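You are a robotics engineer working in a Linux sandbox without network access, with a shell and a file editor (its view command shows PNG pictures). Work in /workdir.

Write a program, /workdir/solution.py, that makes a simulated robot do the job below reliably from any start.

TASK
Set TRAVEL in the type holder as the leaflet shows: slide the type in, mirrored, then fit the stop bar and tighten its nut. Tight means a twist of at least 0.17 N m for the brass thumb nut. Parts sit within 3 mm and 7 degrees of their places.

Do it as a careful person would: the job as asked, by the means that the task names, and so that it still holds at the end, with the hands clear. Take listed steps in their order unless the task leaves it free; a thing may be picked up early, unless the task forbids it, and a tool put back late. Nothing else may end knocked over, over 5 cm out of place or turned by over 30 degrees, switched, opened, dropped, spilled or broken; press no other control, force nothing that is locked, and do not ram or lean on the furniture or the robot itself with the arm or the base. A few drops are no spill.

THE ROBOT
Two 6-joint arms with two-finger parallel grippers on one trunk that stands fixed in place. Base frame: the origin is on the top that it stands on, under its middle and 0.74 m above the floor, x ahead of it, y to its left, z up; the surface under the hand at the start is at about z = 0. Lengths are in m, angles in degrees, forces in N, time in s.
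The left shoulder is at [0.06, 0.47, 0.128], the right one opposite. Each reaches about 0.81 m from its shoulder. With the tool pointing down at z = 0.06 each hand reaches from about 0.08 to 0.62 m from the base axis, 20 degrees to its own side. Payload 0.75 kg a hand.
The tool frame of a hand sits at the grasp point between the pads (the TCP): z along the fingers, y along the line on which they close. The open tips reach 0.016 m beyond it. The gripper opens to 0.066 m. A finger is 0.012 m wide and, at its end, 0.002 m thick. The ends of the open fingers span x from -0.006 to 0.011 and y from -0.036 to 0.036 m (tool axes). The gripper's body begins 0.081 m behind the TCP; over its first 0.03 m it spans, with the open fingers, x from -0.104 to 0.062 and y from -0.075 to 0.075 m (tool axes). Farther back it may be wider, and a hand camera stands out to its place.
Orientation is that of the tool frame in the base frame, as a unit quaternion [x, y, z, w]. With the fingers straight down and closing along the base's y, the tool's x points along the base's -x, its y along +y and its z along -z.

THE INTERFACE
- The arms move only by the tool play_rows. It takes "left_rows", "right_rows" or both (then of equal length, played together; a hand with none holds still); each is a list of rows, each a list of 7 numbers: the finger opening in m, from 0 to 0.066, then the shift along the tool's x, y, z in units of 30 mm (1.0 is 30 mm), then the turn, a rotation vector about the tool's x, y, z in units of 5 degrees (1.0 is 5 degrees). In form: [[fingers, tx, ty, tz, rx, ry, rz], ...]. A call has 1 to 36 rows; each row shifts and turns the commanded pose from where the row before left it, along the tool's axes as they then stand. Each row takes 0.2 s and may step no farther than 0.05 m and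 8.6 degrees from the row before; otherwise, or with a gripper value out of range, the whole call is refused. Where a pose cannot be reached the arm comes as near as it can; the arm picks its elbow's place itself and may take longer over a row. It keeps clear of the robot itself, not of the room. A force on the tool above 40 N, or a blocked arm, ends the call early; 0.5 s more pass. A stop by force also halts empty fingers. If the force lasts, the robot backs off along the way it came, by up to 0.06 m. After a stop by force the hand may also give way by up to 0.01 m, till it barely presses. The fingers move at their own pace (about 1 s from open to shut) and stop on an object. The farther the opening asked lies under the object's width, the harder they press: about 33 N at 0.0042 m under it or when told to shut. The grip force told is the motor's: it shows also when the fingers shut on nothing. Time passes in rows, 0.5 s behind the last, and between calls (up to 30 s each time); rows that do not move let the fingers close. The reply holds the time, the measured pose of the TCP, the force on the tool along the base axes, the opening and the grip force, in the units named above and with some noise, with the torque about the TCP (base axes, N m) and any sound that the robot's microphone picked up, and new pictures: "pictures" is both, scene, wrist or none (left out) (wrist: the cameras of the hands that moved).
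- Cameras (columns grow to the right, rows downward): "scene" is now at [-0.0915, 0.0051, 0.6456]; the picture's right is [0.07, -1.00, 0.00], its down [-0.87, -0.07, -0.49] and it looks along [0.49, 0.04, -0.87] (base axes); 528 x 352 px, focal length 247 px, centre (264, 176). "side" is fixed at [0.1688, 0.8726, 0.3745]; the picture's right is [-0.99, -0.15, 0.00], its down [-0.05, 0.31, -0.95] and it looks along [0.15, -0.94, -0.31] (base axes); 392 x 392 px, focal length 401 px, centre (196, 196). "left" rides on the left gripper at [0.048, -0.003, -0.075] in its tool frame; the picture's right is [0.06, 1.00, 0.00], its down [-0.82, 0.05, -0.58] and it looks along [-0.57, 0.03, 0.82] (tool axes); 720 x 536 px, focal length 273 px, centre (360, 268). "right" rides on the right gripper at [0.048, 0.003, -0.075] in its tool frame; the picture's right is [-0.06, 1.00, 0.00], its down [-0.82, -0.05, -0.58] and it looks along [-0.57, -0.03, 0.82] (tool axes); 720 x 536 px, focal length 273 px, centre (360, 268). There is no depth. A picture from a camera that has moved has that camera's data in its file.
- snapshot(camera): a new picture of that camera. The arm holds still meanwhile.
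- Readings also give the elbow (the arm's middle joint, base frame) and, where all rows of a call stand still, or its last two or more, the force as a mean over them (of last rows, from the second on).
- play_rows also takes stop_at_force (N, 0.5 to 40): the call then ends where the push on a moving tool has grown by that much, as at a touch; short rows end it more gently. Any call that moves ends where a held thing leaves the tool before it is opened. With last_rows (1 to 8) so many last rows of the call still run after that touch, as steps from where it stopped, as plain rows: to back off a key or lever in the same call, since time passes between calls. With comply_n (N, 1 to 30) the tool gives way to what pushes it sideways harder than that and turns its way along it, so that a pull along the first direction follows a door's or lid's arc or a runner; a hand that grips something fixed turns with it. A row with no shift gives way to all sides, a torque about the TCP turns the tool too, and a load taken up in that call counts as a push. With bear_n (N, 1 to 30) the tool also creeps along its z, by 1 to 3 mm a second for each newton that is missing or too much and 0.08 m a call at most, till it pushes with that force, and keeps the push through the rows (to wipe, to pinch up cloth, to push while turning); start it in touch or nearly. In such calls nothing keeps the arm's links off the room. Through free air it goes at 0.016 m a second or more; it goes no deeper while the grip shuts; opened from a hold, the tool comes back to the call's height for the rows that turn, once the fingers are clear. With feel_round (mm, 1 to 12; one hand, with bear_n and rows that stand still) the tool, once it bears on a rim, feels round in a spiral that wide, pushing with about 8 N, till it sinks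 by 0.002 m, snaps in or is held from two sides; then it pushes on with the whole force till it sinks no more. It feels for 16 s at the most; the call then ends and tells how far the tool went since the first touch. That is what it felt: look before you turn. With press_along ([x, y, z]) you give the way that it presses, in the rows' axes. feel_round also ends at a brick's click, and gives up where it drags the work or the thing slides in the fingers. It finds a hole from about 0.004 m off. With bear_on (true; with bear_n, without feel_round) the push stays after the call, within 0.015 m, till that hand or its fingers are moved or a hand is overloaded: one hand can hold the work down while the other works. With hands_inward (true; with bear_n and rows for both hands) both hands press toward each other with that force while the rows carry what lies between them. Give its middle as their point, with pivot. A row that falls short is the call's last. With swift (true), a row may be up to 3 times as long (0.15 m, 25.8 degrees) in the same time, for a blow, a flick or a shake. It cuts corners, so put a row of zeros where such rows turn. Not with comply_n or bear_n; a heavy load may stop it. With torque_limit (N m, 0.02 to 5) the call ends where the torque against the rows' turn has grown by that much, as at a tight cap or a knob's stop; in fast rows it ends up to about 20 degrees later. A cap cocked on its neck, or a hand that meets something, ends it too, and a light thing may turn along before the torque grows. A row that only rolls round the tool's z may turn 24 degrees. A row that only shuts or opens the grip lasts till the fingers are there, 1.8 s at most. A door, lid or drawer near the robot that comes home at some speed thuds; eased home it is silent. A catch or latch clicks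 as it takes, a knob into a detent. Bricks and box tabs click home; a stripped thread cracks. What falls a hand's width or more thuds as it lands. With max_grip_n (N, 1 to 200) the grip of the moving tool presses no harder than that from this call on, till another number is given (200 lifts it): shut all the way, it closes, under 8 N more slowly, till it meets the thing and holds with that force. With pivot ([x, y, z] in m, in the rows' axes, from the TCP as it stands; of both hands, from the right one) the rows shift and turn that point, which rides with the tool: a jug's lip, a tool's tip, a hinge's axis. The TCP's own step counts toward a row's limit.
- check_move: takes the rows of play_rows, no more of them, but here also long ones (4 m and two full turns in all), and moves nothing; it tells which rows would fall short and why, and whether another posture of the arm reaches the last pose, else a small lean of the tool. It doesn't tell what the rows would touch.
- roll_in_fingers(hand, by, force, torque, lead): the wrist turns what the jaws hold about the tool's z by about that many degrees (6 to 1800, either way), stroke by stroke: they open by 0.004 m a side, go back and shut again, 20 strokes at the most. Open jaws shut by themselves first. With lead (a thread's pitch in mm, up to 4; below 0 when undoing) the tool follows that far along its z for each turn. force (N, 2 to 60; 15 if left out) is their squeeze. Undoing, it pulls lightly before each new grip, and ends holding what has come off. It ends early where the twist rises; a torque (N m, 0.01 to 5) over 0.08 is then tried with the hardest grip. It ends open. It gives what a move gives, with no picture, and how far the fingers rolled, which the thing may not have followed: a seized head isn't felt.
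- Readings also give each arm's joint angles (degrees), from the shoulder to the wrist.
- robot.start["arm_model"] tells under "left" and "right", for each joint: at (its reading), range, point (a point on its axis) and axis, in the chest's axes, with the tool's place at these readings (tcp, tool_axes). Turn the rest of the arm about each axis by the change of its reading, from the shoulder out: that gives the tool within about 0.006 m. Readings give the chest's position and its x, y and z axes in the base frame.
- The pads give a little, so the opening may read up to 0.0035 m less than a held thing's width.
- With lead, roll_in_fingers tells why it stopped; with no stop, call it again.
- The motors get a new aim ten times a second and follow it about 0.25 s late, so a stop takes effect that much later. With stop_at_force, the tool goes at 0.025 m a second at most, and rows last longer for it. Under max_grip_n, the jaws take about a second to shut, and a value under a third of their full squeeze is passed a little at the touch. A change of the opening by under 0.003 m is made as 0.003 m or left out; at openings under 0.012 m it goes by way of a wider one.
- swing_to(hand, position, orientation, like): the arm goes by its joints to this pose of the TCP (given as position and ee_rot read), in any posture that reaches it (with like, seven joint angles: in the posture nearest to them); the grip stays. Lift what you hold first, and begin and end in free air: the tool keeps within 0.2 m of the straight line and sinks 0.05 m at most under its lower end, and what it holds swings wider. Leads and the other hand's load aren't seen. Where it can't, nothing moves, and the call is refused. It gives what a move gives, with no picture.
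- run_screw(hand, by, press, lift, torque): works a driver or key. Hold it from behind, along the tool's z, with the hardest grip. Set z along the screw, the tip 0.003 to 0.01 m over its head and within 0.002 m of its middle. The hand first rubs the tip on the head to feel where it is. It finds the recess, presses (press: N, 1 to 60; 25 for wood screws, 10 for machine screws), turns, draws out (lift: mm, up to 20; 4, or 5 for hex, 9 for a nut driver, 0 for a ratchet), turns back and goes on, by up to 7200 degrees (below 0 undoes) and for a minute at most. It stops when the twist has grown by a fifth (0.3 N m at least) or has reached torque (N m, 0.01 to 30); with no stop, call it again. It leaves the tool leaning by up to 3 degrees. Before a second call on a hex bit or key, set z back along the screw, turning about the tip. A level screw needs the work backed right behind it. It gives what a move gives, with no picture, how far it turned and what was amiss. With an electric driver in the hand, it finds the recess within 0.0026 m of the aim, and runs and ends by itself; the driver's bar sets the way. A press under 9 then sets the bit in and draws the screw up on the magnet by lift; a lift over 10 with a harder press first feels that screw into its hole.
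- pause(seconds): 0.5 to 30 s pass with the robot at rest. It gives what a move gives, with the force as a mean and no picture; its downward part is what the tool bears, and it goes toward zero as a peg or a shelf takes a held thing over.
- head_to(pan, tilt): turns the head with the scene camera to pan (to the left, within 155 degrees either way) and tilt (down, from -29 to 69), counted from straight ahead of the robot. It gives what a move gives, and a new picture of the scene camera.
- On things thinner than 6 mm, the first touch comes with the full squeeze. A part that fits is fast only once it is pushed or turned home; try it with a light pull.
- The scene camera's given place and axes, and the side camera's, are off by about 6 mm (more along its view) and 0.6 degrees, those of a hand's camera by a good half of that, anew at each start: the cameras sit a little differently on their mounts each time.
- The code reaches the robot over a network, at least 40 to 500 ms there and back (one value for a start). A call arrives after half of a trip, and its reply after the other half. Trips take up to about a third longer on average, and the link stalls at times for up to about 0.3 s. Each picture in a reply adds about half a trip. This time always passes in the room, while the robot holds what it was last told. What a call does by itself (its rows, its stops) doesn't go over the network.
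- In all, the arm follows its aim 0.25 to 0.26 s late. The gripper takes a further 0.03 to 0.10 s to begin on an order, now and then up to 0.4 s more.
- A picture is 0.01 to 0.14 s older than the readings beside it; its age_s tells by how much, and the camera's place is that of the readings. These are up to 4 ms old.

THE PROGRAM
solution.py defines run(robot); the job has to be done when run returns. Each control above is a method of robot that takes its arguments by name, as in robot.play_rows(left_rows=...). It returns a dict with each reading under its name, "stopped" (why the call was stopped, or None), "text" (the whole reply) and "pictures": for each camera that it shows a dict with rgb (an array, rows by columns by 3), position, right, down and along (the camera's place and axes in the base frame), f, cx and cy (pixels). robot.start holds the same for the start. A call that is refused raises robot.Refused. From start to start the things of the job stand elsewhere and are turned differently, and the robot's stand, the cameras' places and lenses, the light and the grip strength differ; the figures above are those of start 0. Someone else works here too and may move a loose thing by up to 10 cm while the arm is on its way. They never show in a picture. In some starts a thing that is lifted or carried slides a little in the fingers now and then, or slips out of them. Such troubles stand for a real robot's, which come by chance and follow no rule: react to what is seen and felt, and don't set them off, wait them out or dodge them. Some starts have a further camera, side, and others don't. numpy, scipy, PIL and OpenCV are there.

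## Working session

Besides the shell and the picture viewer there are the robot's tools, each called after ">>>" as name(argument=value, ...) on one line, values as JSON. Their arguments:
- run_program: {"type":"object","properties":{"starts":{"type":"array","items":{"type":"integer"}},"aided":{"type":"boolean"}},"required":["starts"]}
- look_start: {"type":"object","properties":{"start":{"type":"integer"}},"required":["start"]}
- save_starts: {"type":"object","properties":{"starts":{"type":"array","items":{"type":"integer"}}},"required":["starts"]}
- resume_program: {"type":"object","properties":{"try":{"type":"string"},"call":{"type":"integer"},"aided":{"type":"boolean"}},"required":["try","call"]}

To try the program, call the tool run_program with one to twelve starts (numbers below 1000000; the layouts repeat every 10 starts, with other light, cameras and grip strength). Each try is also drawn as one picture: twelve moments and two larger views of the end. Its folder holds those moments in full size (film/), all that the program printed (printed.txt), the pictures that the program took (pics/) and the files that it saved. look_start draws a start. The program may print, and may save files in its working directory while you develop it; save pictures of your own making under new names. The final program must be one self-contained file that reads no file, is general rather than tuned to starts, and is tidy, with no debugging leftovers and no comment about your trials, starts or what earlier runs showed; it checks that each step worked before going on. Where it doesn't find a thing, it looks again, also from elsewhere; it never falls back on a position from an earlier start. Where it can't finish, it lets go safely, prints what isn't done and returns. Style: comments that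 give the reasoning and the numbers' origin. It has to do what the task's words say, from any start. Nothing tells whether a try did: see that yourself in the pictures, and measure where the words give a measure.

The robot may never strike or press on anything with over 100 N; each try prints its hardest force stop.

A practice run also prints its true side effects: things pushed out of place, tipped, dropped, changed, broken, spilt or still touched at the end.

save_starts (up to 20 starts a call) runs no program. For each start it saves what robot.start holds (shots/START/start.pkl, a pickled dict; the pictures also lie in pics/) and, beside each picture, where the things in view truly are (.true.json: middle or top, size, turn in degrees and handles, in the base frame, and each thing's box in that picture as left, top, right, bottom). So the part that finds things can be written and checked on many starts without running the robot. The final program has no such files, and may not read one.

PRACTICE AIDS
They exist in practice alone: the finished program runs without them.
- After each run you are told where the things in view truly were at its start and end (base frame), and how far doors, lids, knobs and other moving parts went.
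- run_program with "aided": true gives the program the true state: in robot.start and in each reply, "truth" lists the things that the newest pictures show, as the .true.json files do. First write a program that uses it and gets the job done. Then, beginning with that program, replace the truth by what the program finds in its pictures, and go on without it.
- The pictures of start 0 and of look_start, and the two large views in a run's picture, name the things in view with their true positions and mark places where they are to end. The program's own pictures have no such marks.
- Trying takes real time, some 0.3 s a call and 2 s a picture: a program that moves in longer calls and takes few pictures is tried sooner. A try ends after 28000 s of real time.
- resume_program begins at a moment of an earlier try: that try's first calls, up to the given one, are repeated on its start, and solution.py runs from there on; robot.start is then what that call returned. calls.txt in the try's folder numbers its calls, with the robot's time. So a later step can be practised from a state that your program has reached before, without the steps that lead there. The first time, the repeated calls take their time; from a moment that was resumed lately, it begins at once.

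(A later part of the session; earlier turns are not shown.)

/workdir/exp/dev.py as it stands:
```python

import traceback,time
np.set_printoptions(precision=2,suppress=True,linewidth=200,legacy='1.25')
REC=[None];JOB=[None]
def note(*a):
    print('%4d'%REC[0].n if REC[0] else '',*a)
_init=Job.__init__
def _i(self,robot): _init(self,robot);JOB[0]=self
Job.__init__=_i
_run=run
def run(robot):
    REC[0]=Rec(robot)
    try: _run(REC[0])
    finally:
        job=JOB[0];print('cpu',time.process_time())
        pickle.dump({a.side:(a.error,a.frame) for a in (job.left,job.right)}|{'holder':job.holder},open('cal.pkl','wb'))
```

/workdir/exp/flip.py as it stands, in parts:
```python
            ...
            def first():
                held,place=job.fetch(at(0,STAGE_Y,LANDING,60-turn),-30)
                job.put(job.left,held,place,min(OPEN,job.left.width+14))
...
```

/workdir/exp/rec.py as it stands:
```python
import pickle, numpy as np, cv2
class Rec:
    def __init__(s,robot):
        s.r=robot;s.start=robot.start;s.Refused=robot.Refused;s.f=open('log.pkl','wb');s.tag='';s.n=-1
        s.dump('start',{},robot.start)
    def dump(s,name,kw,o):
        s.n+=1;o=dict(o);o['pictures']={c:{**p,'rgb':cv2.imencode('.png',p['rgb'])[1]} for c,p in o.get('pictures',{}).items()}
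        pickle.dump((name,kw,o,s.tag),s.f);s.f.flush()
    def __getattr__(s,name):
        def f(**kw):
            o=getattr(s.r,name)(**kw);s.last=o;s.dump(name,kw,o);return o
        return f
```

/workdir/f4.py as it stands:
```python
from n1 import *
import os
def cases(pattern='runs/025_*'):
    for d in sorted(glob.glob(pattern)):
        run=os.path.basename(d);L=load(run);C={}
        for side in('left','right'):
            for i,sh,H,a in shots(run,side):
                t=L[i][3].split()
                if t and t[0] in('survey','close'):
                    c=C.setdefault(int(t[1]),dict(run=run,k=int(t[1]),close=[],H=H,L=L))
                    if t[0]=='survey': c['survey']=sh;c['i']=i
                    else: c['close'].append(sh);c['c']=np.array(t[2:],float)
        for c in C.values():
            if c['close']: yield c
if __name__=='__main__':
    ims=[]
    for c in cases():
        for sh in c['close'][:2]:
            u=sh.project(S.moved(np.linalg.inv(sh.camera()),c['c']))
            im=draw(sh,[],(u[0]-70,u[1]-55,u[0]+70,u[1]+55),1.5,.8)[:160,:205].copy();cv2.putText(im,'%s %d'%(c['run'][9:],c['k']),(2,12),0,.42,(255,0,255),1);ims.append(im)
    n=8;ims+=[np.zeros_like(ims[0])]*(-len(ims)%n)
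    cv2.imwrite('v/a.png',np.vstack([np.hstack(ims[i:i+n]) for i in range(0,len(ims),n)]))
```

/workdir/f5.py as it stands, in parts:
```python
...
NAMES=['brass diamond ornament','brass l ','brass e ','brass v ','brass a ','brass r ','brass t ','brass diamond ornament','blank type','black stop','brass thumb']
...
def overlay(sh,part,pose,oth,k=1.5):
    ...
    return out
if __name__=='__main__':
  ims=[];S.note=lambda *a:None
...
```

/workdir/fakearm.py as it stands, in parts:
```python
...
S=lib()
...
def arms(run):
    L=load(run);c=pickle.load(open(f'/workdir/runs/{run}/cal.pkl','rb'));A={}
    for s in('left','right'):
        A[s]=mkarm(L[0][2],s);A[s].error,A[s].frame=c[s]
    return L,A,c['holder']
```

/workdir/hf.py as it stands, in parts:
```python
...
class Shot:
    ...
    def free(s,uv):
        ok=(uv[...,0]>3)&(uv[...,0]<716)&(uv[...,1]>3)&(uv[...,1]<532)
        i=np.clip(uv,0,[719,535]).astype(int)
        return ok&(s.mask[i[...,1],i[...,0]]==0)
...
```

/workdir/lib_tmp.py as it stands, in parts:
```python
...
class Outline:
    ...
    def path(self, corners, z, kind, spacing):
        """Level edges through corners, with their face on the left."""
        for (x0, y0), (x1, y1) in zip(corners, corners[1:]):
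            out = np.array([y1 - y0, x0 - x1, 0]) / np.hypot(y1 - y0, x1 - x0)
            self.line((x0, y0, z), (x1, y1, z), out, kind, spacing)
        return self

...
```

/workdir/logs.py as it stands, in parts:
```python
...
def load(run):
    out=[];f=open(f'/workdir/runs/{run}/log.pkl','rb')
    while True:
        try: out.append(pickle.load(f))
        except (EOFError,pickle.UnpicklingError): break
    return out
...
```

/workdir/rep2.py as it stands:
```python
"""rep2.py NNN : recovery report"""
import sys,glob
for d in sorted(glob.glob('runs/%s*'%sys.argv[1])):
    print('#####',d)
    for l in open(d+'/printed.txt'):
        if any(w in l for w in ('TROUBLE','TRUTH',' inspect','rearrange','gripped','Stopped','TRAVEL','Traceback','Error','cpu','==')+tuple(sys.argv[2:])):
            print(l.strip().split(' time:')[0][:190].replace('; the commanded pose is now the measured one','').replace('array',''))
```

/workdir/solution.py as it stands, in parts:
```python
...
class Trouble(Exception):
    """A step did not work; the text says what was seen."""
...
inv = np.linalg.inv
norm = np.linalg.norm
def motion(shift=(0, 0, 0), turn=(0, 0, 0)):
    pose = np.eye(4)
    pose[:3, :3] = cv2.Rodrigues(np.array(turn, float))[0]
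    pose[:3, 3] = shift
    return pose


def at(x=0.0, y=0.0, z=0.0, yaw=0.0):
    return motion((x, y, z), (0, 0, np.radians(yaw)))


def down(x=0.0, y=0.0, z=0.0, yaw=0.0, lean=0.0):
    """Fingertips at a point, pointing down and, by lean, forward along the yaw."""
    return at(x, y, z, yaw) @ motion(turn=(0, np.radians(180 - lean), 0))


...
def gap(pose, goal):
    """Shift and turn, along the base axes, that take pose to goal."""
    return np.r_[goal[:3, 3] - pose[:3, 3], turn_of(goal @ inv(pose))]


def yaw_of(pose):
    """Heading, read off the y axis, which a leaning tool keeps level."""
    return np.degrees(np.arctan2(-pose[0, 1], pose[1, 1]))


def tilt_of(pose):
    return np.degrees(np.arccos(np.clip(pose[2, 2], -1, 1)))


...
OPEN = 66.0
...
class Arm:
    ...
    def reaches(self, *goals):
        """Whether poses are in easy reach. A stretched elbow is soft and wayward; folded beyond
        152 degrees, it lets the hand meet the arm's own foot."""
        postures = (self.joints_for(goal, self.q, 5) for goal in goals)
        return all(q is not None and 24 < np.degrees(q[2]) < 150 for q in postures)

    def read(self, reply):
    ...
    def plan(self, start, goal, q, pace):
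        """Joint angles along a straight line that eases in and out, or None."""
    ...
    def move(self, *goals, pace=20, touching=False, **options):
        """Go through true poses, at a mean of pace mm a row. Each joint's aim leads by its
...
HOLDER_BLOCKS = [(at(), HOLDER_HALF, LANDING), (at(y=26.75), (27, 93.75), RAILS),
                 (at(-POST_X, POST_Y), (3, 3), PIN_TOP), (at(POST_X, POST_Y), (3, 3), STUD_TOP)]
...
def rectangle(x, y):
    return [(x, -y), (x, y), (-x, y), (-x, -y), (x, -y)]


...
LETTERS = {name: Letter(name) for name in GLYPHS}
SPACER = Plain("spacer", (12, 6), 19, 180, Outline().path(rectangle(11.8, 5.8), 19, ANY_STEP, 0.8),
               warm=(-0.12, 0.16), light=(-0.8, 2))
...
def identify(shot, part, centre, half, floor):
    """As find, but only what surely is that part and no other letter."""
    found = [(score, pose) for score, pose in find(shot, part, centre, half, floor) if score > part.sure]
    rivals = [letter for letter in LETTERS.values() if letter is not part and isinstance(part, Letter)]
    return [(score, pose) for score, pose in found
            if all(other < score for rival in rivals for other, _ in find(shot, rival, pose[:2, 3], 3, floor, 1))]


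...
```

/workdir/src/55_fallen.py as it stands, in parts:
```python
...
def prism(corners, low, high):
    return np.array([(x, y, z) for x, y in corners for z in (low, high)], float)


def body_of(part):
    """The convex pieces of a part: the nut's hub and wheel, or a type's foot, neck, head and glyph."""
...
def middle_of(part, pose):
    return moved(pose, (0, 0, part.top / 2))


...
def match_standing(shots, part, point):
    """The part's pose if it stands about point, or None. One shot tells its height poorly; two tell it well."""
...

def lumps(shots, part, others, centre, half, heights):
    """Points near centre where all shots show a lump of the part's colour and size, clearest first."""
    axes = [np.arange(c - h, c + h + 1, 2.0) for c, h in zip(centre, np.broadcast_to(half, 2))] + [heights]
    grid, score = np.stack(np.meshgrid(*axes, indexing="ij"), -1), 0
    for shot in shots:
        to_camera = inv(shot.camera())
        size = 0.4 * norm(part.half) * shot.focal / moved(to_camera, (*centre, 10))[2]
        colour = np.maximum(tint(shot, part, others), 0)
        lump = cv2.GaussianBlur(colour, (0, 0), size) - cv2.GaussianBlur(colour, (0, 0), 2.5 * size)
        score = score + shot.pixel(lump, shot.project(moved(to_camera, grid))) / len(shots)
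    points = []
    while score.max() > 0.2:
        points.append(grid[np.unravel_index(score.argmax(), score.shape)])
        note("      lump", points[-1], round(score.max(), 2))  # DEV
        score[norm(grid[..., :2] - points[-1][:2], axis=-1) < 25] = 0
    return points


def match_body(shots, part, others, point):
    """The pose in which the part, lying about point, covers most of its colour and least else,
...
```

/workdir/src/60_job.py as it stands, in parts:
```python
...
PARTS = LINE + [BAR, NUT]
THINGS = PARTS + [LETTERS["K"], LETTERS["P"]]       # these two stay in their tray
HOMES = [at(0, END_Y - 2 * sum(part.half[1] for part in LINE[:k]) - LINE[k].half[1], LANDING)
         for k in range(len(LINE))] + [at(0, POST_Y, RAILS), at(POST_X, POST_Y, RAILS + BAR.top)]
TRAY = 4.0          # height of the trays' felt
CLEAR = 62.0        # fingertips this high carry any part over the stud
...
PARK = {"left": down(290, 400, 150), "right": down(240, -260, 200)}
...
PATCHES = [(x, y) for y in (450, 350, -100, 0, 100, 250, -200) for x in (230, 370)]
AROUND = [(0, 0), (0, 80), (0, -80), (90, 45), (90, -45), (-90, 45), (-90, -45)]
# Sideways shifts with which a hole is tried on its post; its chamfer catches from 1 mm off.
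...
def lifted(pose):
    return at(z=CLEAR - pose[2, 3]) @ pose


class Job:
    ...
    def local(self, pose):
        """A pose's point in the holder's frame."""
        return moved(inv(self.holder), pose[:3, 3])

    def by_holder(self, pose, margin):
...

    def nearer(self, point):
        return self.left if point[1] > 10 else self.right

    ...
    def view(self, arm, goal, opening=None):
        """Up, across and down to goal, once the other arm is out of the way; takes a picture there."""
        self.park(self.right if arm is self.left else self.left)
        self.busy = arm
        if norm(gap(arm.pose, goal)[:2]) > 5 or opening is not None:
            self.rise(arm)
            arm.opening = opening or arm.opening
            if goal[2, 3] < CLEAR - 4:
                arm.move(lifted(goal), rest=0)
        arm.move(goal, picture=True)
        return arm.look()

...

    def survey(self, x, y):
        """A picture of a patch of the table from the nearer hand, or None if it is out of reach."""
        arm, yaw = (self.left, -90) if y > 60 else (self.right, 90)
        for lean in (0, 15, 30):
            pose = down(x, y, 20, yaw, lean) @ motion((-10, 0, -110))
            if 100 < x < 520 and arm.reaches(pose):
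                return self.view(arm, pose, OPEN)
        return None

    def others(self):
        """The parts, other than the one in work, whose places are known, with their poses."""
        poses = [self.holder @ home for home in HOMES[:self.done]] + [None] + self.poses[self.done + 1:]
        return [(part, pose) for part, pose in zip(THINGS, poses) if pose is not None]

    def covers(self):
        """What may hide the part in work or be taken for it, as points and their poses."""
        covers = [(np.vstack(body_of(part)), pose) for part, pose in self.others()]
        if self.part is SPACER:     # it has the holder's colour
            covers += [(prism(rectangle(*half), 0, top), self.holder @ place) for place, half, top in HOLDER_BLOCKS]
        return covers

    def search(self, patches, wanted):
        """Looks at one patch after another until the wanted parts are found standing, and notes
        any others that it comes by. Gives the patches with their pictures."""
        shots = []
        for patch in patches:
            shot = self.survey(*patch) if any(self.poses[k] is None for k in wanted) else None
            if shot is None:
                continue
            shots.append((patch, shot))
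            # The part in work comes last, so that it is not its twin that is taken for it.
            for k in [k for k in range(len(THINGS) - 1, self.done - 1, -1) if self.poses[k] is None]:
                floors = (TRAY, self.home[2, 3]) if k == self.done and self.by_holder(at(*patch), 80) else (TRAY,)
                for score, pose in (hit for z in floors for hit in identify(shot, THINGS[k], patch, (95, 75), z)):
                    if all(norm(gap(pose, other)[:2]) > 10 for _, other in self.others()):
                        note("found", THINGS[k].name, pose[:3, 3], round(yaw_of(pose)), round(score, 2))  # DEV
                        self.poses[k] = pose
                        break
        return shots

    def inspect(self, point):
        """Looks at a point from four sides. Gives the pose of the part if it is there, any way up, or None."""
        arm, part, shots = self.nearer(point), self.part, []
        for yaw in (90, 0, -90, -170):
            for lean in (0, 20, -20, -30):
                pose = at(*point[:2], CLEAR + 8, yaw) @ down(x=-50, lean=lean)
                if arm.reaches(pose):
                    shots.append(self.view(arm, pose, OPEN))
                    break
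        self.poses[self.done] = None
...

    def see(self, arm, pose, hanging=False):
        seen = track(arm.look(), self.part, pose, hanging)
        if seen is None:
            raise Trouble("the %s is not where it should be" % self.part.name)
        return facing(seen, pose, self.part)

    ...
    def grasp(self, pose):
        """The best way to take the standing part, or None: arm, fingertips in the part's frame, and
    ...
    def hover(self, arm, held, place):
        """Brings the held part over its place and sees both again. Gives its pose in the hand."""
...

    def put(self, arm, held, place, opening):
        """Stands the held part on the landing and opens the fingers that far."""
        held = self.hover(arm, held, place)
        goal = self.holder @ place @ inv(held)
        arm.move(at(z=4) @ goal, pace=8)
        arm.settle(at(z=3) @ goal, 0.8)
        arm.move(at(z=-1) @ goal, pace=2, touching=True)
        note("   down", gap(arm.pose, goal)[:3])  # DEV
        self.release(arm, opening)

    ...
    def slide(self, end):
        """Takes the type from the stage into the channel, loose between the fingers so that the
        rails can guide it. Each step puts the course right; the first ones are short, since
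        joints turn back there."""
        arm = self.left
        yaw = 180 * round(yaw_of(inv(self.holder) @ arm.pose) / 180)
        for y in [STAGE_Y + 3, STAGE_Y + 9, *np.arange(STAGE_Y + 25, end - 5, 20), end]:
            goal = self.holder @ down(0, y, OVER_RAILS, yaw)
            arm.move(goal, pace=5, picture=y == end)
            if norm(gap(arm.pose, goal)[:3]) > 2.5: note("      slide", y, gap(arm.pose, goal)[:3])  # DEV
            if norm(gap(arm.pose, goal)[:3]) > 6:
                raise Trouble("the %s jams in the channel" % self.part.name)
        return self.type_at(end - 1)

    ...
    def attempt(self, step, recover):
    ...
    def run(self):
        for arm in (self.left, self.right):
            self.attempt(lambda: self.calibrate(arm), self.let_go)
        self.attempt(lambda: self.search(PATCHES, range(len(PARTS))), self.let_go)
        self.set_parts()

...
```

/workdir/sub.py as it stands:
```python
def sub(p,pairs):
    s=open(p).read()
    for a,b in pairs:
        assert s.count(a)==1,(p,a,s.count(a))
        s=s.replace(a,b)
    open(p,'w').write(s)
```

```bash
cd /workdir && python - <<'E'
from sub import sub
s=open('src/60_job.py').read()
a=s.index('    def survey(self, x, y):');b=s.index('    def see(self, arm, pose, hanging=False):')
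s=s[:a]+'''    def others(self):
        """The parts, other than the one in work, whose places are known, with their poses."""
        poses = [self.holder @ home for home in HOMES[:self.done]] + [None] + self.poses[self.done + 1:]
        return [(part, pose) for part, pose in zip(THINGS, poses) if pose is not None]

    def vacant(self, point):
        return all(norm(point[:2] - pose[:2, 3]) > 10 for _, pose in self.others())

    def covers(self):
        """What may hide the part in work or be taken for it, as points and their poses."""
        covers = [(np.vstack(body_of(part)), pose) for part, pose in self.others()]
        if self.part is SPACER:     # it has the holder's colour
            covers += [(prism(rectangle(*half), 0, top), self.holder @ place) for place, half, top in HOLDER_BLOCKS]
        return covers

    def survey(self, patch):
        """A picture of a patch of the table from the nearer hand, or None if it is out of reach.
        Notes the missing parts that stand there, the one in work last, lest its twin be taken for it."""
        arm, yaw = (self.left, -90) if patch[1] > 60 else (self.right, 90)
        views = (down(*patch, 20, yaw, lean) @ motion((-10, 0, -110)) for lean in (0, 15, 30))
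        view = next((view for view in views if arm.reaches(view)), None)
        if view is None or not 100 < patch[0] < 520:
            return None
        shot = self.view(arm, view, OPEN)
        for k in reversed(range(self.done, len(THINGS))):
            if self.poses[k] is None:
                found = (pose for _, pose in identify(shot, THINGS[k], patch, PATCH_HALF, TRAY))
                self.poses[k] = next((pose for pose in found if self.vacant(pose[:3, 3])), None)
                if self.poses[k] is not None: note("found", THINGS[k].name, self.poses[k][:3, 3], round(yaw_of(self.poses[k])))  # DEV
        return shot

    def take_stock(self):
        for patch in PATCHES:
            if any(pose is None for pose in self.poses[:len(PARTS)]):
                self.survey(patch)

    def hints(self, patch, shot, least):
        """Points of a patch where the part in work seems to stand or, by that score at least, to lie."""
        if shot is None:
            return []
        part, floors = self.part, (self.home[2, 3], TRAY) if self.by_holder(at(*patch), 80) else (TRAY,)
        points = [middle_of(part, pose) for z in floors for _, pose in identify(shot, part, patch, PATCH_HALF, z)]
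        points += lumps([shot], part, self.covers(), patch, PATCH_HALF, [12.0], least)
        # Farther from the holder stand the leaflet and the neighbours' things.
        return [point for point in points
                if self.vacant(point) and np.all(np.abs(self.local(at(*point))[:2] + (45, 0)) < (160, 335))]

    def leads(self):
        """Points where the part in work may be: where it was, around where it was lost, and anywhere."""
        if self.stands:
            yield middle_of(self.part, self.poses[self.done])
        for patch in self.lost_at + AROUND:
            yield from self.hints(patch, self.survey(patch), 0.4)
        self.poses[self.done:] = [None] * (len(THINGS) - self.done)     # it may have struck others
        shots = [self.survey(patch) for patch in PATCHES]
        for least in (0.4, 0.2):
            for patch, shot in zip(PATCHES, shots):
                yield from self.hints(patch, shot, least)

    def inspect(self, point):
        """Looks at a point from all sides, steeply for a face and aslant for a silhouette.
        Gives the pose of the part in work if it is there, any way up, or None."""
        arm, part, shots = self.nearer(point), self.part, []
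        for yaw, back in ((90, 0), (90, 50), (0, 50), (-90, 0), (-90, 50), (-170, 50)):
            views = (at(*point[:2], CLEAR + 8, yaw) @ down(x=-back, lean=lean) for lean in (0, -20, 20, -30))
            view = next((view for view in views if arm.reaches(view)), None)
            if view is not None:
                shots.append(self.view(arm, view, OPEN))
        self.poses[self.done] = None
        if len(shots) < 2:
            return None
        found = lumps(shots, part, self.covers(), point[:2], 24, np.arange(4, 47, 2.0), 0.2)
        point = found[0] if found else point
        pose = self.poses[self.done] = match_standing(shots, part, point)
        if pose is not None or not found:
            return pose
        if any(match_standing(shots, letter, point) is not None for letter in LETTERS.values()):
            return None     # another letter, which is to be left alone
        pose, overlap = match_body(shots, part, self.covers(), point)
        note("   inspect", len(shots), middle_of(part, pose), round(tilt_of(pose)), round(overlap, 2))  # DEV
        return pose if overlap > 0.7 else None

    def locate(self):
        """The pose of the part in work, any way up."""
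        pose, tried = self.poses[self.done], []
        if self.stands and self.grasp(pose) and not self.by_holder(pose, 10):
            return pose
        for point in self.leads():
            if all(norm(point - other) > 8 for other in tried):
                tried.append(point)
                pose = self.inspect(point)
                if pose is not None:
                    return pose
        raise Trouble("the %s is nowhere to be seen" % self.part.name)

'''+s[b:]
open('src/60_job.py','w').write(s)
sub('src/60_job.py',[
("self.attempt(lambda: self.search(PATCHES, range(len(PARTS))), self.let_go)","self.attempt(self.take_stock, self.let_go)"),
("AROUND = [(0, 0)","PATCH_HALF = 95, 75\nAROUND = [(0, 0)"),
('''            if goal[2, 3] < CLEAR - 4:
                arm.move(lifted(goal), rest=0)
''','''            over = lifted(goal) if goal[2, 3] < CLEAR - 4 else goal
            if arm.plan(arm.pose, over, arm.q, 20) is None:     # at full stretch the hand cannot turn on the spot
                arm.move(PARK[arm.side], rest=0)
            if over is not goal:
                arm.move(over, rest=0)
'''),
('''        held = self.hover(arm, held, place)
        goal = self.holder @ place @ inv(held)
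        arm.move(at(z=4) @ goal, pace=8)''','''        shift = (self.hover(arm, held, place) - held)[:3, 3]    # if it hangs askew, it rights itself
        goal = self.holder @ place @ inv(motion(shift) @ held)
        arm.move(at(z=4) @ goal, pace=8)'''),
('''            if norm(gap(arm.pose, goal)[:3]) > 6:''','''            if norm(gap(arm.pose, goal)[:2]) > 6:'''),
])
sub('src/55_fallen.py',[
('def lumps(shots, part, others, centre, half, heights):','def lumps(shots, part, others, centre, half, heights, least):'),
('''    """Points near centre where all shots show a lump of the part's colour and size, clearest first."""''',
'''    """Points near centre where all shots show a lump of the part's colour and size, clearest first.
    The part itself scores about 0.5 where it lies free."""'''),
('while score.max() > 0.2:','while score.max() > least:'),
])
E
./build.sh exp/rec.py exp/dev.py exp/drops.py; sed -i 's/print(.\..\*2500)/print(" "*2500)/' exp/drops.py; ./build.sh exp/rec.py exp/dev.py exp/drops.py; tail -3 solution.py
```

```text
1662 solution.py
1662 solution.py
    RNG[0]=np.random.default_rng(int(abs(robot.start['head pan, tilt'][0])*100+robot.start['left_position'][0]*1e4))
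    try: _run2(robot)
    finally: print(" "*2500)
```

>>> run_program(starts=[29,34], aided=true)

```text
start 29: the program ran to its end; ended at 3838 s after 1161 calls; force stops 0; side effects: none; picture: runs/027_start29/film.png
truly, at the start (base frame, m): brass diamond ornament middle [0.296, 0.447, 0.014], turned -107.0 degrees; brass l letter middle [0.289, -0.033, 0.014], turned -83.0 degrees; brass e letter middle [0.281, 0.4, 0.014], turned -107.0 degrees; brass v letter middle [0.233, 0.467, 0.014], turned -107.0 degrees; brass a letter middle [0.233, -0.041, 0.014], turned -83.0 degrees; brass r letter middle [0.344, 0.38, 0.014], turned -107.0 degrees; brass t letter middle [0.359, 0.427, 0.014], turned -107.0 degrees; brass diamond ornament middle [0.344, -0.026, 0.014], turned -83.0 degrees; blank type spacer middle [0.24, -0.09, 0.014], turned -83.0 degrees; black stop bar middle [0.409, -0.043, 0.009], turned 7.0 degrees; brass thumb nut middle [0.355, -0.075, 0.012], turned -173.0 degrees; terrazzo candle base middle [0.33, -0.445, 0.064], turned -90.0 degrees; candle holder leaflet middle [0.605, -0.445, 0.133], turned -90.0 degrees; green saucer bead middle [0.446, -0.625, 0.016], turned -90.0 degrees; beeswax candle middle [0.374, -0.697, 0.051], turned -90.0 degrees; teal drum bead middle [0.374, -0.265, 0.02], turned -90.0 degrees
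truly, at the end (base frame, m): brass diamond ornament middle [0.33, 0.167, 0.024], turned 90.0 degrees; brass l letter middle [0.33, 0.272, 0.024], turned -90.0 degrees; brass e letter middle [0.33, 0.256, 0.024], turned -90.0 degrees; brass v letter middle [0.33, 0.239, 0.024], turned -90.0 degrees; brass a letter middle [0.33, 0.219, 0.024], turned -90.0 degrees; brass r letter middle [0.33, 0.2, 0.024], turned -90.0 degrees; brass t letter middle [0.33, 0.183, 0.024], turned -90.0 degrees; brass diamond ornament middle [0.33, 0.286, 0.024], turned -90.0 degrees; blank type spacer middle [0.33, 0.154, 0.024], turned -90.0 degrees; black stop bar middle [0.354, 0.036, 0.012], turned 5.0 degrees; brass thumb nut middle [0.355, -0.076, 0.012], turned -173.0 degrees; brass k letter middle [0.218, 0.419, 0.014], turned -107.0 degrees; green type tray middle [0.307, 0.418, 0.004], turned -107.0 degrees; pink saucer bead middle [0.23, -0.265, 0.016], turned -90.0 degrees; wooden ball bead middle [0.302, -0.265, 0.023], turned -90.0 degrees; pink saucer bead middle [0.23, -0.193, 0.016], turned -90.0 degrees

start 34: the program ran to its end; ended at 3478 s after 1182 calls; force stops 0; side effects: none; picture: runs/027_start34/film.png
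truly, at the start (base frame, m): brass diamond ornament middle [0.321, 0.386, 0.014], turned -84.0 degrees; brass l letter middle [0.301, -0.08, 0.014], turned -88.0 degrees; brass e letter middle [0.327, 0.336, 0.014], turned -84.0 degrees; brass v letter middle [0.256, 0.379, 0.014], turned -84.0 degrees; brass a letter middle [0.245, -0.082, 0.014], turned -88.0 degrees; brass r letter middle [0.392, 0.343, 0.014], turned -84.0 degrees; brass t letter middle [0.387, 0.393, 0.014], turned -84.0 degrees; brass diamond ornament middle [0.357, -0.078, 0.014], turned -88.0 degrees; blank type spacer middle [0.247, -0.132, 0.014], turned -88.0 degrees; black stop bar middle [0.42, -0.101, 0.009], turned 2.0 degrees; brass thumb nut middle [0.363, -0.128, 0.012], turned -178.0 degrees; blue type tray middle [0.331, -0.104, 0.004], turned -88.0 degrees; brass p letter middle [0.303, -0.13, 0.014], turned -88.0 degrees; steel type holder middle [0.33, 0.132, 0.02], turned -90.0 degrees; brass k letter middle [0.261, 0.33, 0.014], turned -84.0 degrees; wooden ball bead middle [0.374, -0.243, 0.023], turned -90.0 degrees
truly, at the end (base frame, m): brass diamond ornament middle [0.33, 0.117, 0.024], turned -90.0 degrees; brass l letter middle [0.33, 0.221, 0.024], turned -90.0 degrees; brass e letter middle [0.33, 0.206, 0.024], turned -90.0 degrees; brass v letter middle [0.33, 0.188, 0.024], turned -90.0 degrees; brass a letter middle [0.33, 0.169, 0.024], turned -90.0 degrees; brass r letter middle [0.33, 0.15, 0.024], turned -90.0 degrees; brass t letter middle [0.33, 0.132, 0.024], turned -90.0 degrees; brass diamond ornament middle [0.33, 0.236, 0.024], turned 90.0 degrees; blank type spacer middle [0.33, 0.104, 0.024], turned -90.0 degrees; black stop bar middle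 [0.33, 0.03, 0.019], turned 0.0 degrees; brass thumb nut middle [0.363, -0.128, 0.012], turned -178.0 degrees; brass k letter middle [0.261, 0.33, 0.014], turned -84.0 degrees; green type tray middle [0.343, 0.363, 0.004], turned -84.0 degrees; pink saucer bead middle [0.23, -0.243, 0.016], turned -90.0 degrees; pink saucer bead middle [0.23, -0.315, 0.016], turned -90.0 degrees; teal drum bead middle [0.302, -0.243, 0.02], turned -90.0 degrees
```

```bash
cd /workdir; python rep2.py 027 | grep -v -E "gripped| inspect [0-9]" | sed 's/TRUTH//;s/got//;s/((//;s/  */ /g' | cut -c1-125
```

```text
##### runs/027_start29
30 == ornament
41 TROUBLE DROP at [346.64 87.81] local [ 6.52 -98.19 0. ] left [345.11 112.17 63.4 ] 22.8
52 [343. 32. 7.] tilt 90 | [353.56, 35.97, 5.01]), 91) False
52 rearrange left 576 91 -134 [353.56 35.97 6. ] 100 0 -34 0
74 [243. 108. 7.] tilt 90 | [253.82, 111.6 , 6.54]), 89) False
74 rearrange left 1 89 0 [253.82 111.6 6.54] 150 33 -30 45
92 [242. 106. 10.] tilt 0 | [252.57, 109.7 , 10.02]), 0) True
127 == L
135 TROUBLE DROP at [328.82 59.88] local [ -11.53 -126.29 0. ] left [336.88 84.19 63.25] 23.8
146 rearrange left 576 180 -27 [372.11 37.43 6. ] 0 0 -27 0
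166 [242. 108. 10.] tilt 180 | [252.58, 111.98, 9.82]), 178) False
166 rearrange left 1 178 -4 [252.58 111.98 9.82] 154 33 -30 45
183 [246. 107. 12.] tilt 90 | [256.16, 110.52, 11.09]), 89) False
183 rearrange left 576 89 178 [256.16 110.52 7.59] -120 0 58 0
199 [245. 107. 12.] tilt 90 | [255.83, 110.79, 11.02]), 89) False
199 rearrange left 1 89 1 [255.83 110.79 11.02] 149 33 -30 45
215 [243. 109. 10.] tilt 0 | [253.58, 112.41, 9.86]), 0) True
254 == E
263 TROUBLE DROP at [302.99 220.65] local [-36.12 34.68 0. ] left [303.87 195.86 60.71] 24.8
274 [206. 198. 10.] tilt 0 | [215.74, 201.16, 10.82]), 0) True
305 == V
313 TROUBLE DROP at [335.26 124.95] local [ -4.78 -61.47 0. ] left [341.54 101.18 62.35] 28.0
324 [340. 167. 32.] tilt 180 | [349.82, 171.34, 30.74]), 178) False
324 rearrange left 528 178 34 [349.82 171.34 27.24] 120 0 154 0
346 [246. 108. 10.] tilt 180 | [256.48, 112.24, 10.12]), 179) False
346 rearrange left 1 179 -4 [256.48 112.24 10.12] 154 33 -30 45
363 [246. 107. 12.] tilt 90 | [255.86, 111.16, 11.07]), 90) False
363 rearrange left 576 90 175 [255.86 111.16 7.57] 70 0 -115 0
385 [242. 107. 12.] tilt 90 | [252.58, 110.63, 11.22]), 92) False
385 rearrange left 1 92 -6 [252.58 110.63 11.22] 156 33 -30 45
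402 [240. 108. 10.] tilt 0 | [250.59, 111.62, 9.57]), 0) True
432 == A
440 TROUBLE DROP at [315.87 62.39] local [ -24.87 -123.99 0. ] left [331.81 81.83 62.59] 28.8
451 [290. 38. 10.] tilt 0 | [300.48, 42.48, 9.74]), 0) True
479 == R
489 TROUBLE DROP at [340.25 94.27] local [ 0.16 -92.36 0. ] left [339.5 68.37 61.72] 27.2
500 [299. 9. 14.] tilt 51 | [309.79, 12.84, 8.39]), 54) False
500 rearrange left 576 54 -128 [309.79 12.84 6. ] -80 0 152 0
518 [236. 111. 9.] tilt 90 | [246.87, 114.76, 8.31]), 89) False
518 rearrange left 1 89 -3 [246.87 114.76 8.31] 153 33 -30 45
540 [246. 108. 10.] tilt 0 | [256.76, 112.15, 10.18]), 0) True
575 == T
585 TROUBLE DROP at [348.84 203.76] local [ 9.29 17.17 0. ] left [346.01 178.21 63.19] 25.8
596 [384. 216. 10.] tilt 180 | [393.36, 219.91, 9.72]), 179) False
596 rearrange left 424 179 -24 [393.36 219.91 6.22] 170 0 146 0
618 rearrange left 1 178 5 [254.26 110.85 9.79] 145 33 -30 45
635 [244. 106. 12.] tilt 90 | [253.78, 110.38, 11.12]), 89) False
635 rearrange left 576 89 178 [253.78 110.38 7.62] 60 0 -122 0
654 [247. 108. 12.] tilt 90 | [257.55, 111.91, 11.4 ]), 90) False
654 rearrange left 1 90 1 [257.55 111.91 11.4 ] 149 33 -30 45
676 [244. 106. 10.] tilt 0 | [254.22, 110.1 , 9.85]), 0) True
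706 == ornament
714 TROUBLE DROP at [311.89 328. ] local [-26.63 141.79 0. ] left [314.79 304.52 62.95] 22.8
725 [345. 332. 10.] tilt 180 | [353.52, 335.76, 10.45]), 179) False
725 rearrange left 528 179 -14 [353.52 335.76 6.95] 70 0 56 0
743 rearrange left 1 178 4 [256.08 110.38 9.67] 146 33 -30 45
759 [240. 111. 12.] tilt 65 | [250.47, 114.62, 10.7 ]), 66) False
759 rearrange left 576 66 -178 [250.47 114.62 7.2 ] 150 0 -28 0
780 [241. 109. 12.] tilt 90 | [251. , 113.19, 11.3 ]), 90) False
780 rearrange left 1 90 -4 [251. 113.19 11.3 ] 154 33 -30 45
797 [244. 108. 10.] tilt 0 | [254.42, 111.23, 9.74]), 0) True
823 == spacer
832 TROUBLE DROP at [307.28 20.46] local [ -33.72 -165.6 0. ] right [323.64 42.48 63.49] 32.800000000000004
849 [289. -25. 10.] tilt 90 | None False
883 [289. -25. 10.] tilt 90 | None False
890 [289. -25. 10.] tilt 90 | None False
897 [289. -25. 10.] tilt 90 | None False
904 [289. -25. 10.] tilt 90 | None False
911 [289. -25. 10.] tilt 90 | None False
918 [289. -25. 10.] tilt 90 | None False
918 TROUBLE the spacer is nowhere to be seen left [215.61 183.75 69.82] 66.0
953 [289. -25. 10.] tilt 90 | [299.55, -21.42, 12.38]), 78) False
953 rearrange right 576 78 -128 [299.55 -21.42 8.88] -90 20 142 20
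975 [245. 105. 6.] tilt 90 | [255.65, 108.45, 9.79]), 71) False
975 rearrange left 1 71 6 [255.65 108.45 9.79] 144 33 -30 38
994 [245. 106. 10.] tilt 0 | [255. , 109.99, 9.02]), 0) True
1023 == stop bar
1032 TROUBLE DROP at [351.81 60.86] local [ 10.9 -125.72 0. ] right [336.31 82.69 63.19] 22.8
1048 [354. 36. 12.] tilt 16 | [365.83, 39.09, 7.98]), 0) True
1051 TROUBLE the stop bar is not where it was right [367.65 38.1 63.59] 31.6
1065 [354. 36. 12.] tilt 16 | [364.8 , 40.1 , 12.16]), 0) True
1069 TROUBLE the stop bar is not where it should be right [365.98 34.76 20.71] 25.6
1084 [354. 36. 12.] tilt 16 | [364.89, 39.62, 12.01]), 0) True
1087 TROUBLE the stop bar is not where it was right [364.18 39.7 61.98] 31.6
1101 [354. 36. 12.] tilt 16 | [364.95, 39.37, 12.12]), 0) True
1105 TROUBLE the stop bar is not where it should be right [365.81 35.47 22.09] 25.6
1120 [354. 36. 12.] tilt 16 | [365.53, 39.35, 9.47]), 0) True
1123 TROUBLE the stop bar is not where it was right [364.56 39.42 63.38] 31.6
1137 [354. 36. 12.] tilt 16 | [365.06, 39.35, 11.9 ]), 0) True
1140 TROUBLE the stop bar is not where it was right [365.48 39.12 62.78] 31.6
1154 [354. 36. 12.] tilt 16 | [364.78, 40.18, 12.42]), 0) True
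Stopped, as the stop bar is not where it should be.
cpu 298.474167038
##### runs/027_start34
27 == ornament
34 TROUBLE DROP at [352.47 7.98] local [ 11.3 -131.44 0. ] right [345.43 32.88 62.95] 32.800000000000004
48 [347. -2. 7.] tilt 90 | [358.41, 6.02, 7.08]), 92) False
48 rearrange right 200 92 53 [358.41 6.02 6. ] -80 0 -27 0
71 [247. 57. 7.] tilt 90 | [258.04, 62.69, 6.78]), 88) False
71 rearrange left 1 88 -3 [258.04 62.69 6.78] 153 33 -30 45
87 [244. 59. 10.] tilt 0 | [254.79, 64.85, 10.69]), 0) True
123 == L
132 TROUBLE DROP at [346.13 2.1 ] local [ 4.41 -137.02 0. ] right [357.3 24.57 62.68] 32.800000000000004
145 [266. -20. 8.] tilt 90 | [277.78, -12.94, 5.61]), 90) False
145 rearrange right 576 90 -141 [277.78 -12.94 6. ] 20 0 -121 0
167 [245. 55. 8.] tilt 90 | [255.85, 60.74, 7.07]), 90) False
167 rearrange left 1 90 2 [255.85 60.74 7.07] 148 33 -30 45
186 [242. 57. 10.] tilt 0 | [252.41, 63.35, 10.2 ]), 0) True
219 == E
227 TROUBLE DROP at [346.79 265.88] local [ 9.3 126.37 0. ] left [351.7 241.9 60.21] 24.9
238 rearrange left 576 179 -36 [390.23 298.58 6.58] 100 0 64 0
257 [246. 57. 10.] tilt 180 | [256.21, 63.46, 10.11]), 178) False
257 rearrange left 1 178 -5 [256.21 63.46 10.11] 155 33 -30 45
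273 [237. 63. 12.] tilt 65 | [247.6 , 69.24, 10.21]), 65) False
273 rearrange left 576 65 179 [247.6 69.24 6.71] 150 0 -31 0
293 [246. 59. 12.] tilt 65 | [256.47, 65.07, 10.67]), 66) False
293 rearrange left 1 66 1 [256.47 65.07 10.67] 149 33 -30 33
309 [247. 58. 10.] tilt 0 | [257.17, 63.83, 10.17]), 0) True
341 == V
355 TROUBLE DROP at [285.73 252.74] local [-51.86 114.2 0. ] left [291.79 228.85 62.6 ] 28.0
366 [275. 274. 10.] tilt 0 | [282.21, 280.01, 10.43]), 0) True
374 TROUBLE the left arm was stopped: stopped in row 10 (left hand): the held thing left the tool left [329.4 82.78 63.41] 0.
386 [286. 111. 12.] tilt 90 | [296.1 , 117.22, 12.05]), 92) False
386 rearrange left 132 92 -44 [296.1 117.22 8.55] -170 0 146 0
406 [244. 58. 12.] tilt 90 | [254.46, 63.8 , 11.2 ]), 89) False
406 rearrange left 1 89 3 [254.46 63.8 11.2 ] 147 33 -30 45
423 [242. 60. 10.] tilt 0 | [252.79, 65.55, 10.22]), 0) True
456 == A
470 TROUBLE DROP at [319.04 -9.64] local [ -23.28 -148.49 0. ] left [335.29 8.27 62.55] 28.8
482 [298. -37. 10.] tilt 0 | [309.98, -29.26, 8.71]), 0) True
512 == R
523 TROUBLE DROP at [368.1 172.78] local [29.17 33.2 0. ] left [364.29 148.24 61.84] 27.2
534 rearrange left 468 179 43 [394.23 73.04 6. ] 20 0 63 0
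552 [244. 58. 10.] tilt 180 | [254.78, 63.68, 10.02]), 179) False
552 rearrange left 1 179 -4 [254.78 63.68 10.02] 154 33 -30 45
569 [247. 59. 9.] tilt 90 | [257.21, 64.97, 8.66]), 89) False
569 rearrange left 576 89 177 [257.21 64.97 6. ] 60 0 -123 0
590 [246. 58. 9.] tilt 90 | [256.48, 64.13, 8.49]), 89) False
590 rearrange left 1 89 3 [256.48 64.13 8.49] 147 33 -30 45
607 [243. 61. 10.] tilt 0 | [253.75, 66.74, 10.11]), 0) True
639 == T
648 TROUBLE DROP at [361.27 120.6 ] local [ 21.21 -19.07 0. ] left [358.57 95.02 62.59] 25.8
660 [374. 179. 12.] tilt 90 | [381.78, 186.47, 11.96]), 90) False
660 rearrange left 144 90 58 [381.78 186.47 8.46] 0 0 58 0
682 [245. 58. 12.] tilt 90 | [255.53, 64.24, 11.55]), 90) False
682 rearrange left 1 90 1 [255.53 64.24 11.55] 149 33 -30 45
698 [245. 60. 10.] tilt 0 | [255.75, 65.66, 10.24]), 0) True
725 == ornament
739 TROUBLE DROP at [341.74 95.1 ] local [ 1.6 -44.02 0. ] left [343.25 69.83 62.88] 22.700000000000003
750 [328. 113. 29.] tilt 31 | [337.96, 121.44, 27.65]), 30) False
750 rearrange left 252 30 -30 [337.96 121.44 24.15] 90 0 60 0
768 [251. 54. 10.] tilt 0 | [261.59, 60.2 , 10.03]), 0) True
793 == spacer
803 TROUBLE DROP at [315.09 -42.23] local [ -27.48 -181.01 0. ] right [329.3 -21.17 62.94] 32.800000000000004
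816 [289. -75. 14.] tilt 0 | [301.87, -68.18, 11.54]), 0) True
856 == stop bar
865 TROUBLE DROP at [362.3 0.9] local [ 20.48 -138.58 0. ] right [348.08 20.44 62.11] 23.0
880 [365. -26. 10.] tilt 10 | [376.84, -17.91, 7.85]), 0) True
890 TROUBLE the fingers did not close squarely on the stop bar left [375.34 -16.95 11.37] 0.0
908 [366. -15. 5.] tilt 0 | [376.74, -6.63, 4.12]), 0) True
934 TROUBLE the left hand does not reach the landing right [340.65 39.33 16.43] 12.9
952 [331. 31. 19.] tilt 0 | [342.16, 38.32, 17.7 ]), 0) True
984 TROUBLE the left hand does not reach the landing right [342.27 40.77 20.77] 12.9
1002 [332. 32. 19.] tilt 0 | [343.02, 39.73, 17.67]), 0) True
1028 TROUBLE the left hand does not reach the landing right [339.28 39.59 17.79] 12.9
1046 [328. 32. 19.] tilt 0 | [339.33, 39.5 , 17.69]), 0) True
1079 TROUBLE the left hand does not reach the landing right [339.39 38.94 15.88] 12.9
1097 [330. 33. 19.] tilt 0 | [341.07, 40.83, 17.51]), 0) True
1126 TROUBLE the left hand does not reach the landing right [338.79 39.32 15.69] 12.9
1144 [328. 30. 19.] tilt 0 | [338.99, 37.09, 17.7 ]), 0) True
Stopped, as the left hand does not reach the landing.
cpu 250.105966745
```

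```bash
cd /workdir && cat > g6.py <<'E'
from n1 import *
from f5 import overlay,NAMES
import os,time
def inspections(pattern):
    for d in sorted(glob.glob('runs/'+pattern)):
        run=os.path.basename(d);L=load(run);C={}
        A={i:(sh,H) for side in('left','right') for i,sh,H,a in shots(run,side) if L[i][3].startswith('inspect')}
        cur=None
        for i in range(len(L)):
            t=L[i][3]
            if not t.startswith('inspect'): cur=None;continue
            if cur is None or cur['tag']!=t: cur=C[i]=dict(run=run,i=i,tag=t,k=int(t.split()[1]),point=np.array(t.split()[2:],float),shots=[],truth=None)
            if i in A:
                cur['shots'].append(A[i][0]);cur['H']=A[i][1];cur['end']=i
                T=[t for t in L[i][2].get('truth',[]) if t['name'].startswith(NAMES[cur['k']]) and 'centre' in t]
                if T:
                    t=min(T,key=lambda t:np.linalg.norm(np.array(t['centre'][:2])*1000-cur['point'][:2]))
                    if np.linalg.norm(np.array(t['centre'][:2])*1000-cur['point'][:2])<40: cur['truth']=(np.array(t['centre'])*1000,t['tilt'])
        for c in C.values():
            if len(c['shots'])>=2:
                c['covers']=[(np.vstack(S.body_of(S.PARTS[k])),c['H']@S.HOMES[k]) for k in range(c['k'])]
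                if c['k']==8: c['covers']+=[(S.prism(S.rectangle(*h),0,t),c['H']@p) for p,h,t in S.HOLDER_BLOCKS]
                yield c
if __name__=='__main__':
    S.note=lambda *a:None;ims=[]
    for c in inspections(sys.argv[1]):
        if c['k']!=int(sys.argv[2]) or (len(sys.argv)>3 and str(c['end']) not in sys.argv[3].split(',')): continue
        part=S.PARTS[c['k']];P=S.lumps(c['shots'],part,c['covers'],c['point'][:2],24,np.arange(4,47,2.),.2)
        if not P: print(c['run'],c['end'],'no lump',c['truth']);continue
        pose,q=S.match_body(c['shots'],part,c['covers'],P[0])
        print(c['run'],c['end'],P[0],S.middle_of(part,pose),round(S.tilt_of(pose)),round(q,2),c['truth'])
        o=[overlay(sh,part,pose,c['covers']) for sh in c['shots'][1:6]];row=np.hstack([im for p in o for im in p]);cv2.putText(row,str(c['end']),(2,12),0,.45,(255,0,255),1)
        ims.append(np.pad(row,((0,0),(0,1650-row.shape[1]),(0,0))))
    cv2.imwrite('v/a.png',np.vstack(ims))
E
python g6.py '027*' 8
```

```text
bash:  6489 Killed                     python g6.py '027*' 8
```

View /workdir/v/a.png

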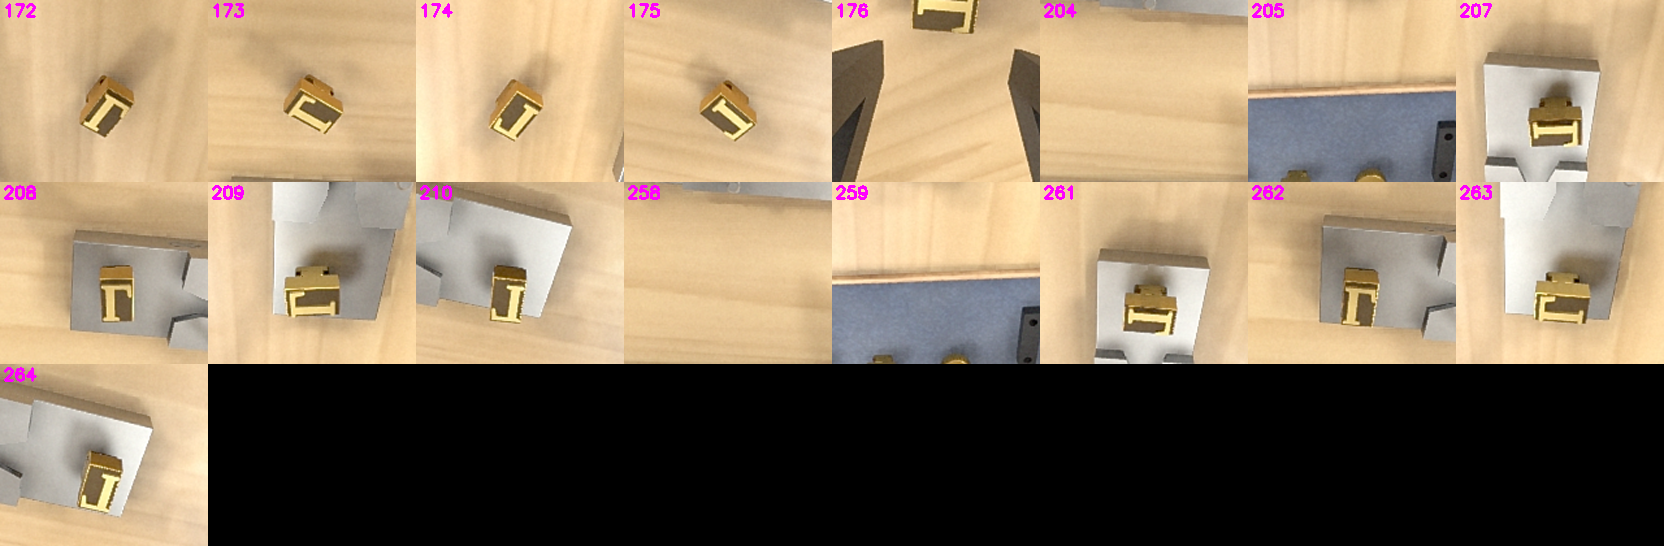

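```bash
cd /workdir && cat /sys/fs/cgroup/memory.max 2>/dev/null; free -m | head -2; python - <<'E'
s=open('g6.py').read()
a=s.index('def inspections');b=s.index("if __name__")
s=s[:a]+'''def inspections(pattern,want=lambda c:True):
    for d in sorted(glob.glob('runs/'+pattern)):
        run=os.path.basename(d);L,A,H=arms(run);C=[];cur=None;last=None
        for i,(n,kw,o,t) in enumerate(L):
            if 'left_position' in o: last=o
            if not t.startswith('inspect'): cur=None;continue
            if cur is None or cur['tag']!=t: cur=dict(run=run,i=i,tag=t,k=int(t.split()[1]),point=np.array(t.split()[2:],float),raw=[],truth=None,H=H);C.append(cur)
            if o.get('pictures'):
                cur['raw'].append((list(o['pictures'])[0],{**last,'pictures':o['pictures']}));cur['end']=i
                T=[t for t in o.get('truth',[]) if t['name'].startswith(NAMES[cur['k']]) and 'centre' in t]
                if T:
                    t=min(T,key=lambda t:np.linalg.norm(np.array(t['centre'][:2])*1000-cur['point'][:2]))
                    if np.linalg.norm(np.array(t['centre'][:2])*1000-cur['point'][:2])<40: cur['truth']=(np.array(t['centre'])*1000,t['tilt'])
        for c in C:
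            if len(c['raw'])>=2 and want(c):
                c=dict(c);c['shots']=[shot(A[s],o) for s,o in c['raw']]
                c['covers']=[(np.vstack(S.body_of(S.PARTS[k])),c['H']@S.HOMES[k]) for k in range(c['k'])]
                if c['k']==8: c['covers']+=[(S.prism(S.rectangle(*h),0,t),c['H']@p) for p,h,t in S.HOLDER_BLOCKS]
                yield c
'''+s[b:]
s=s.replace("""inspections(sys.argv[1]):
        if c['k']!=int(sys.argv[2]) or (len(sys.argv)>3 and str(c['end']) not in sys.argv[3].split(',')): continue
""","""inspections(sys.argv[1],lambda c:c['k']==int(sys.argv[2]) and (len(sys.argv)<4 or str(c['end']) in sys.argv[3].split(','))):
""").replace("S.note=lambda *a:None;ims=[]","S.note=lambda *a:None;ims=[];os.path.exists('v/a.png') and os.remove('v/a.png')")
open('g6.py','w').write(s)
E
python g6.py '027*' 8
```

```text
               total        used        free      shared  buff/cache   available
Mem:            3984         283        3784          13          81        3701
027_start29 849 [300. -23.  14.] [299.74 -21.4   14.06] 136 0.7 (array([289., -25.,  10.]), 90)
027_start29 883 no lump None
027_start29 890 no lump None
027_start29 897 no lump None
027_start29 904 no lump None
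027_start29 911 no lump None
027_start29 918 no lump None
027_start29 953 [299. -23.  14.] [299.55 -21.42  12.38] 78 0.7 (array([289., -25.,  10.]), 90)
027_start29 975 [254. 108.  10.] [255.57 108.6    9.5 ] 71 0.81 (array([245., 105.,   6.]), 90)
027_start29 994 [256. 110.  18.] [253.78 108.56  15.55] 129 0.72 (array([245., 106.,  10.]), 0)
027_start34 816 [302. -68.  20.] [302.98 -68.34  16.63] 113 0.68 (array([289., -75.,  14.]), 0)
```

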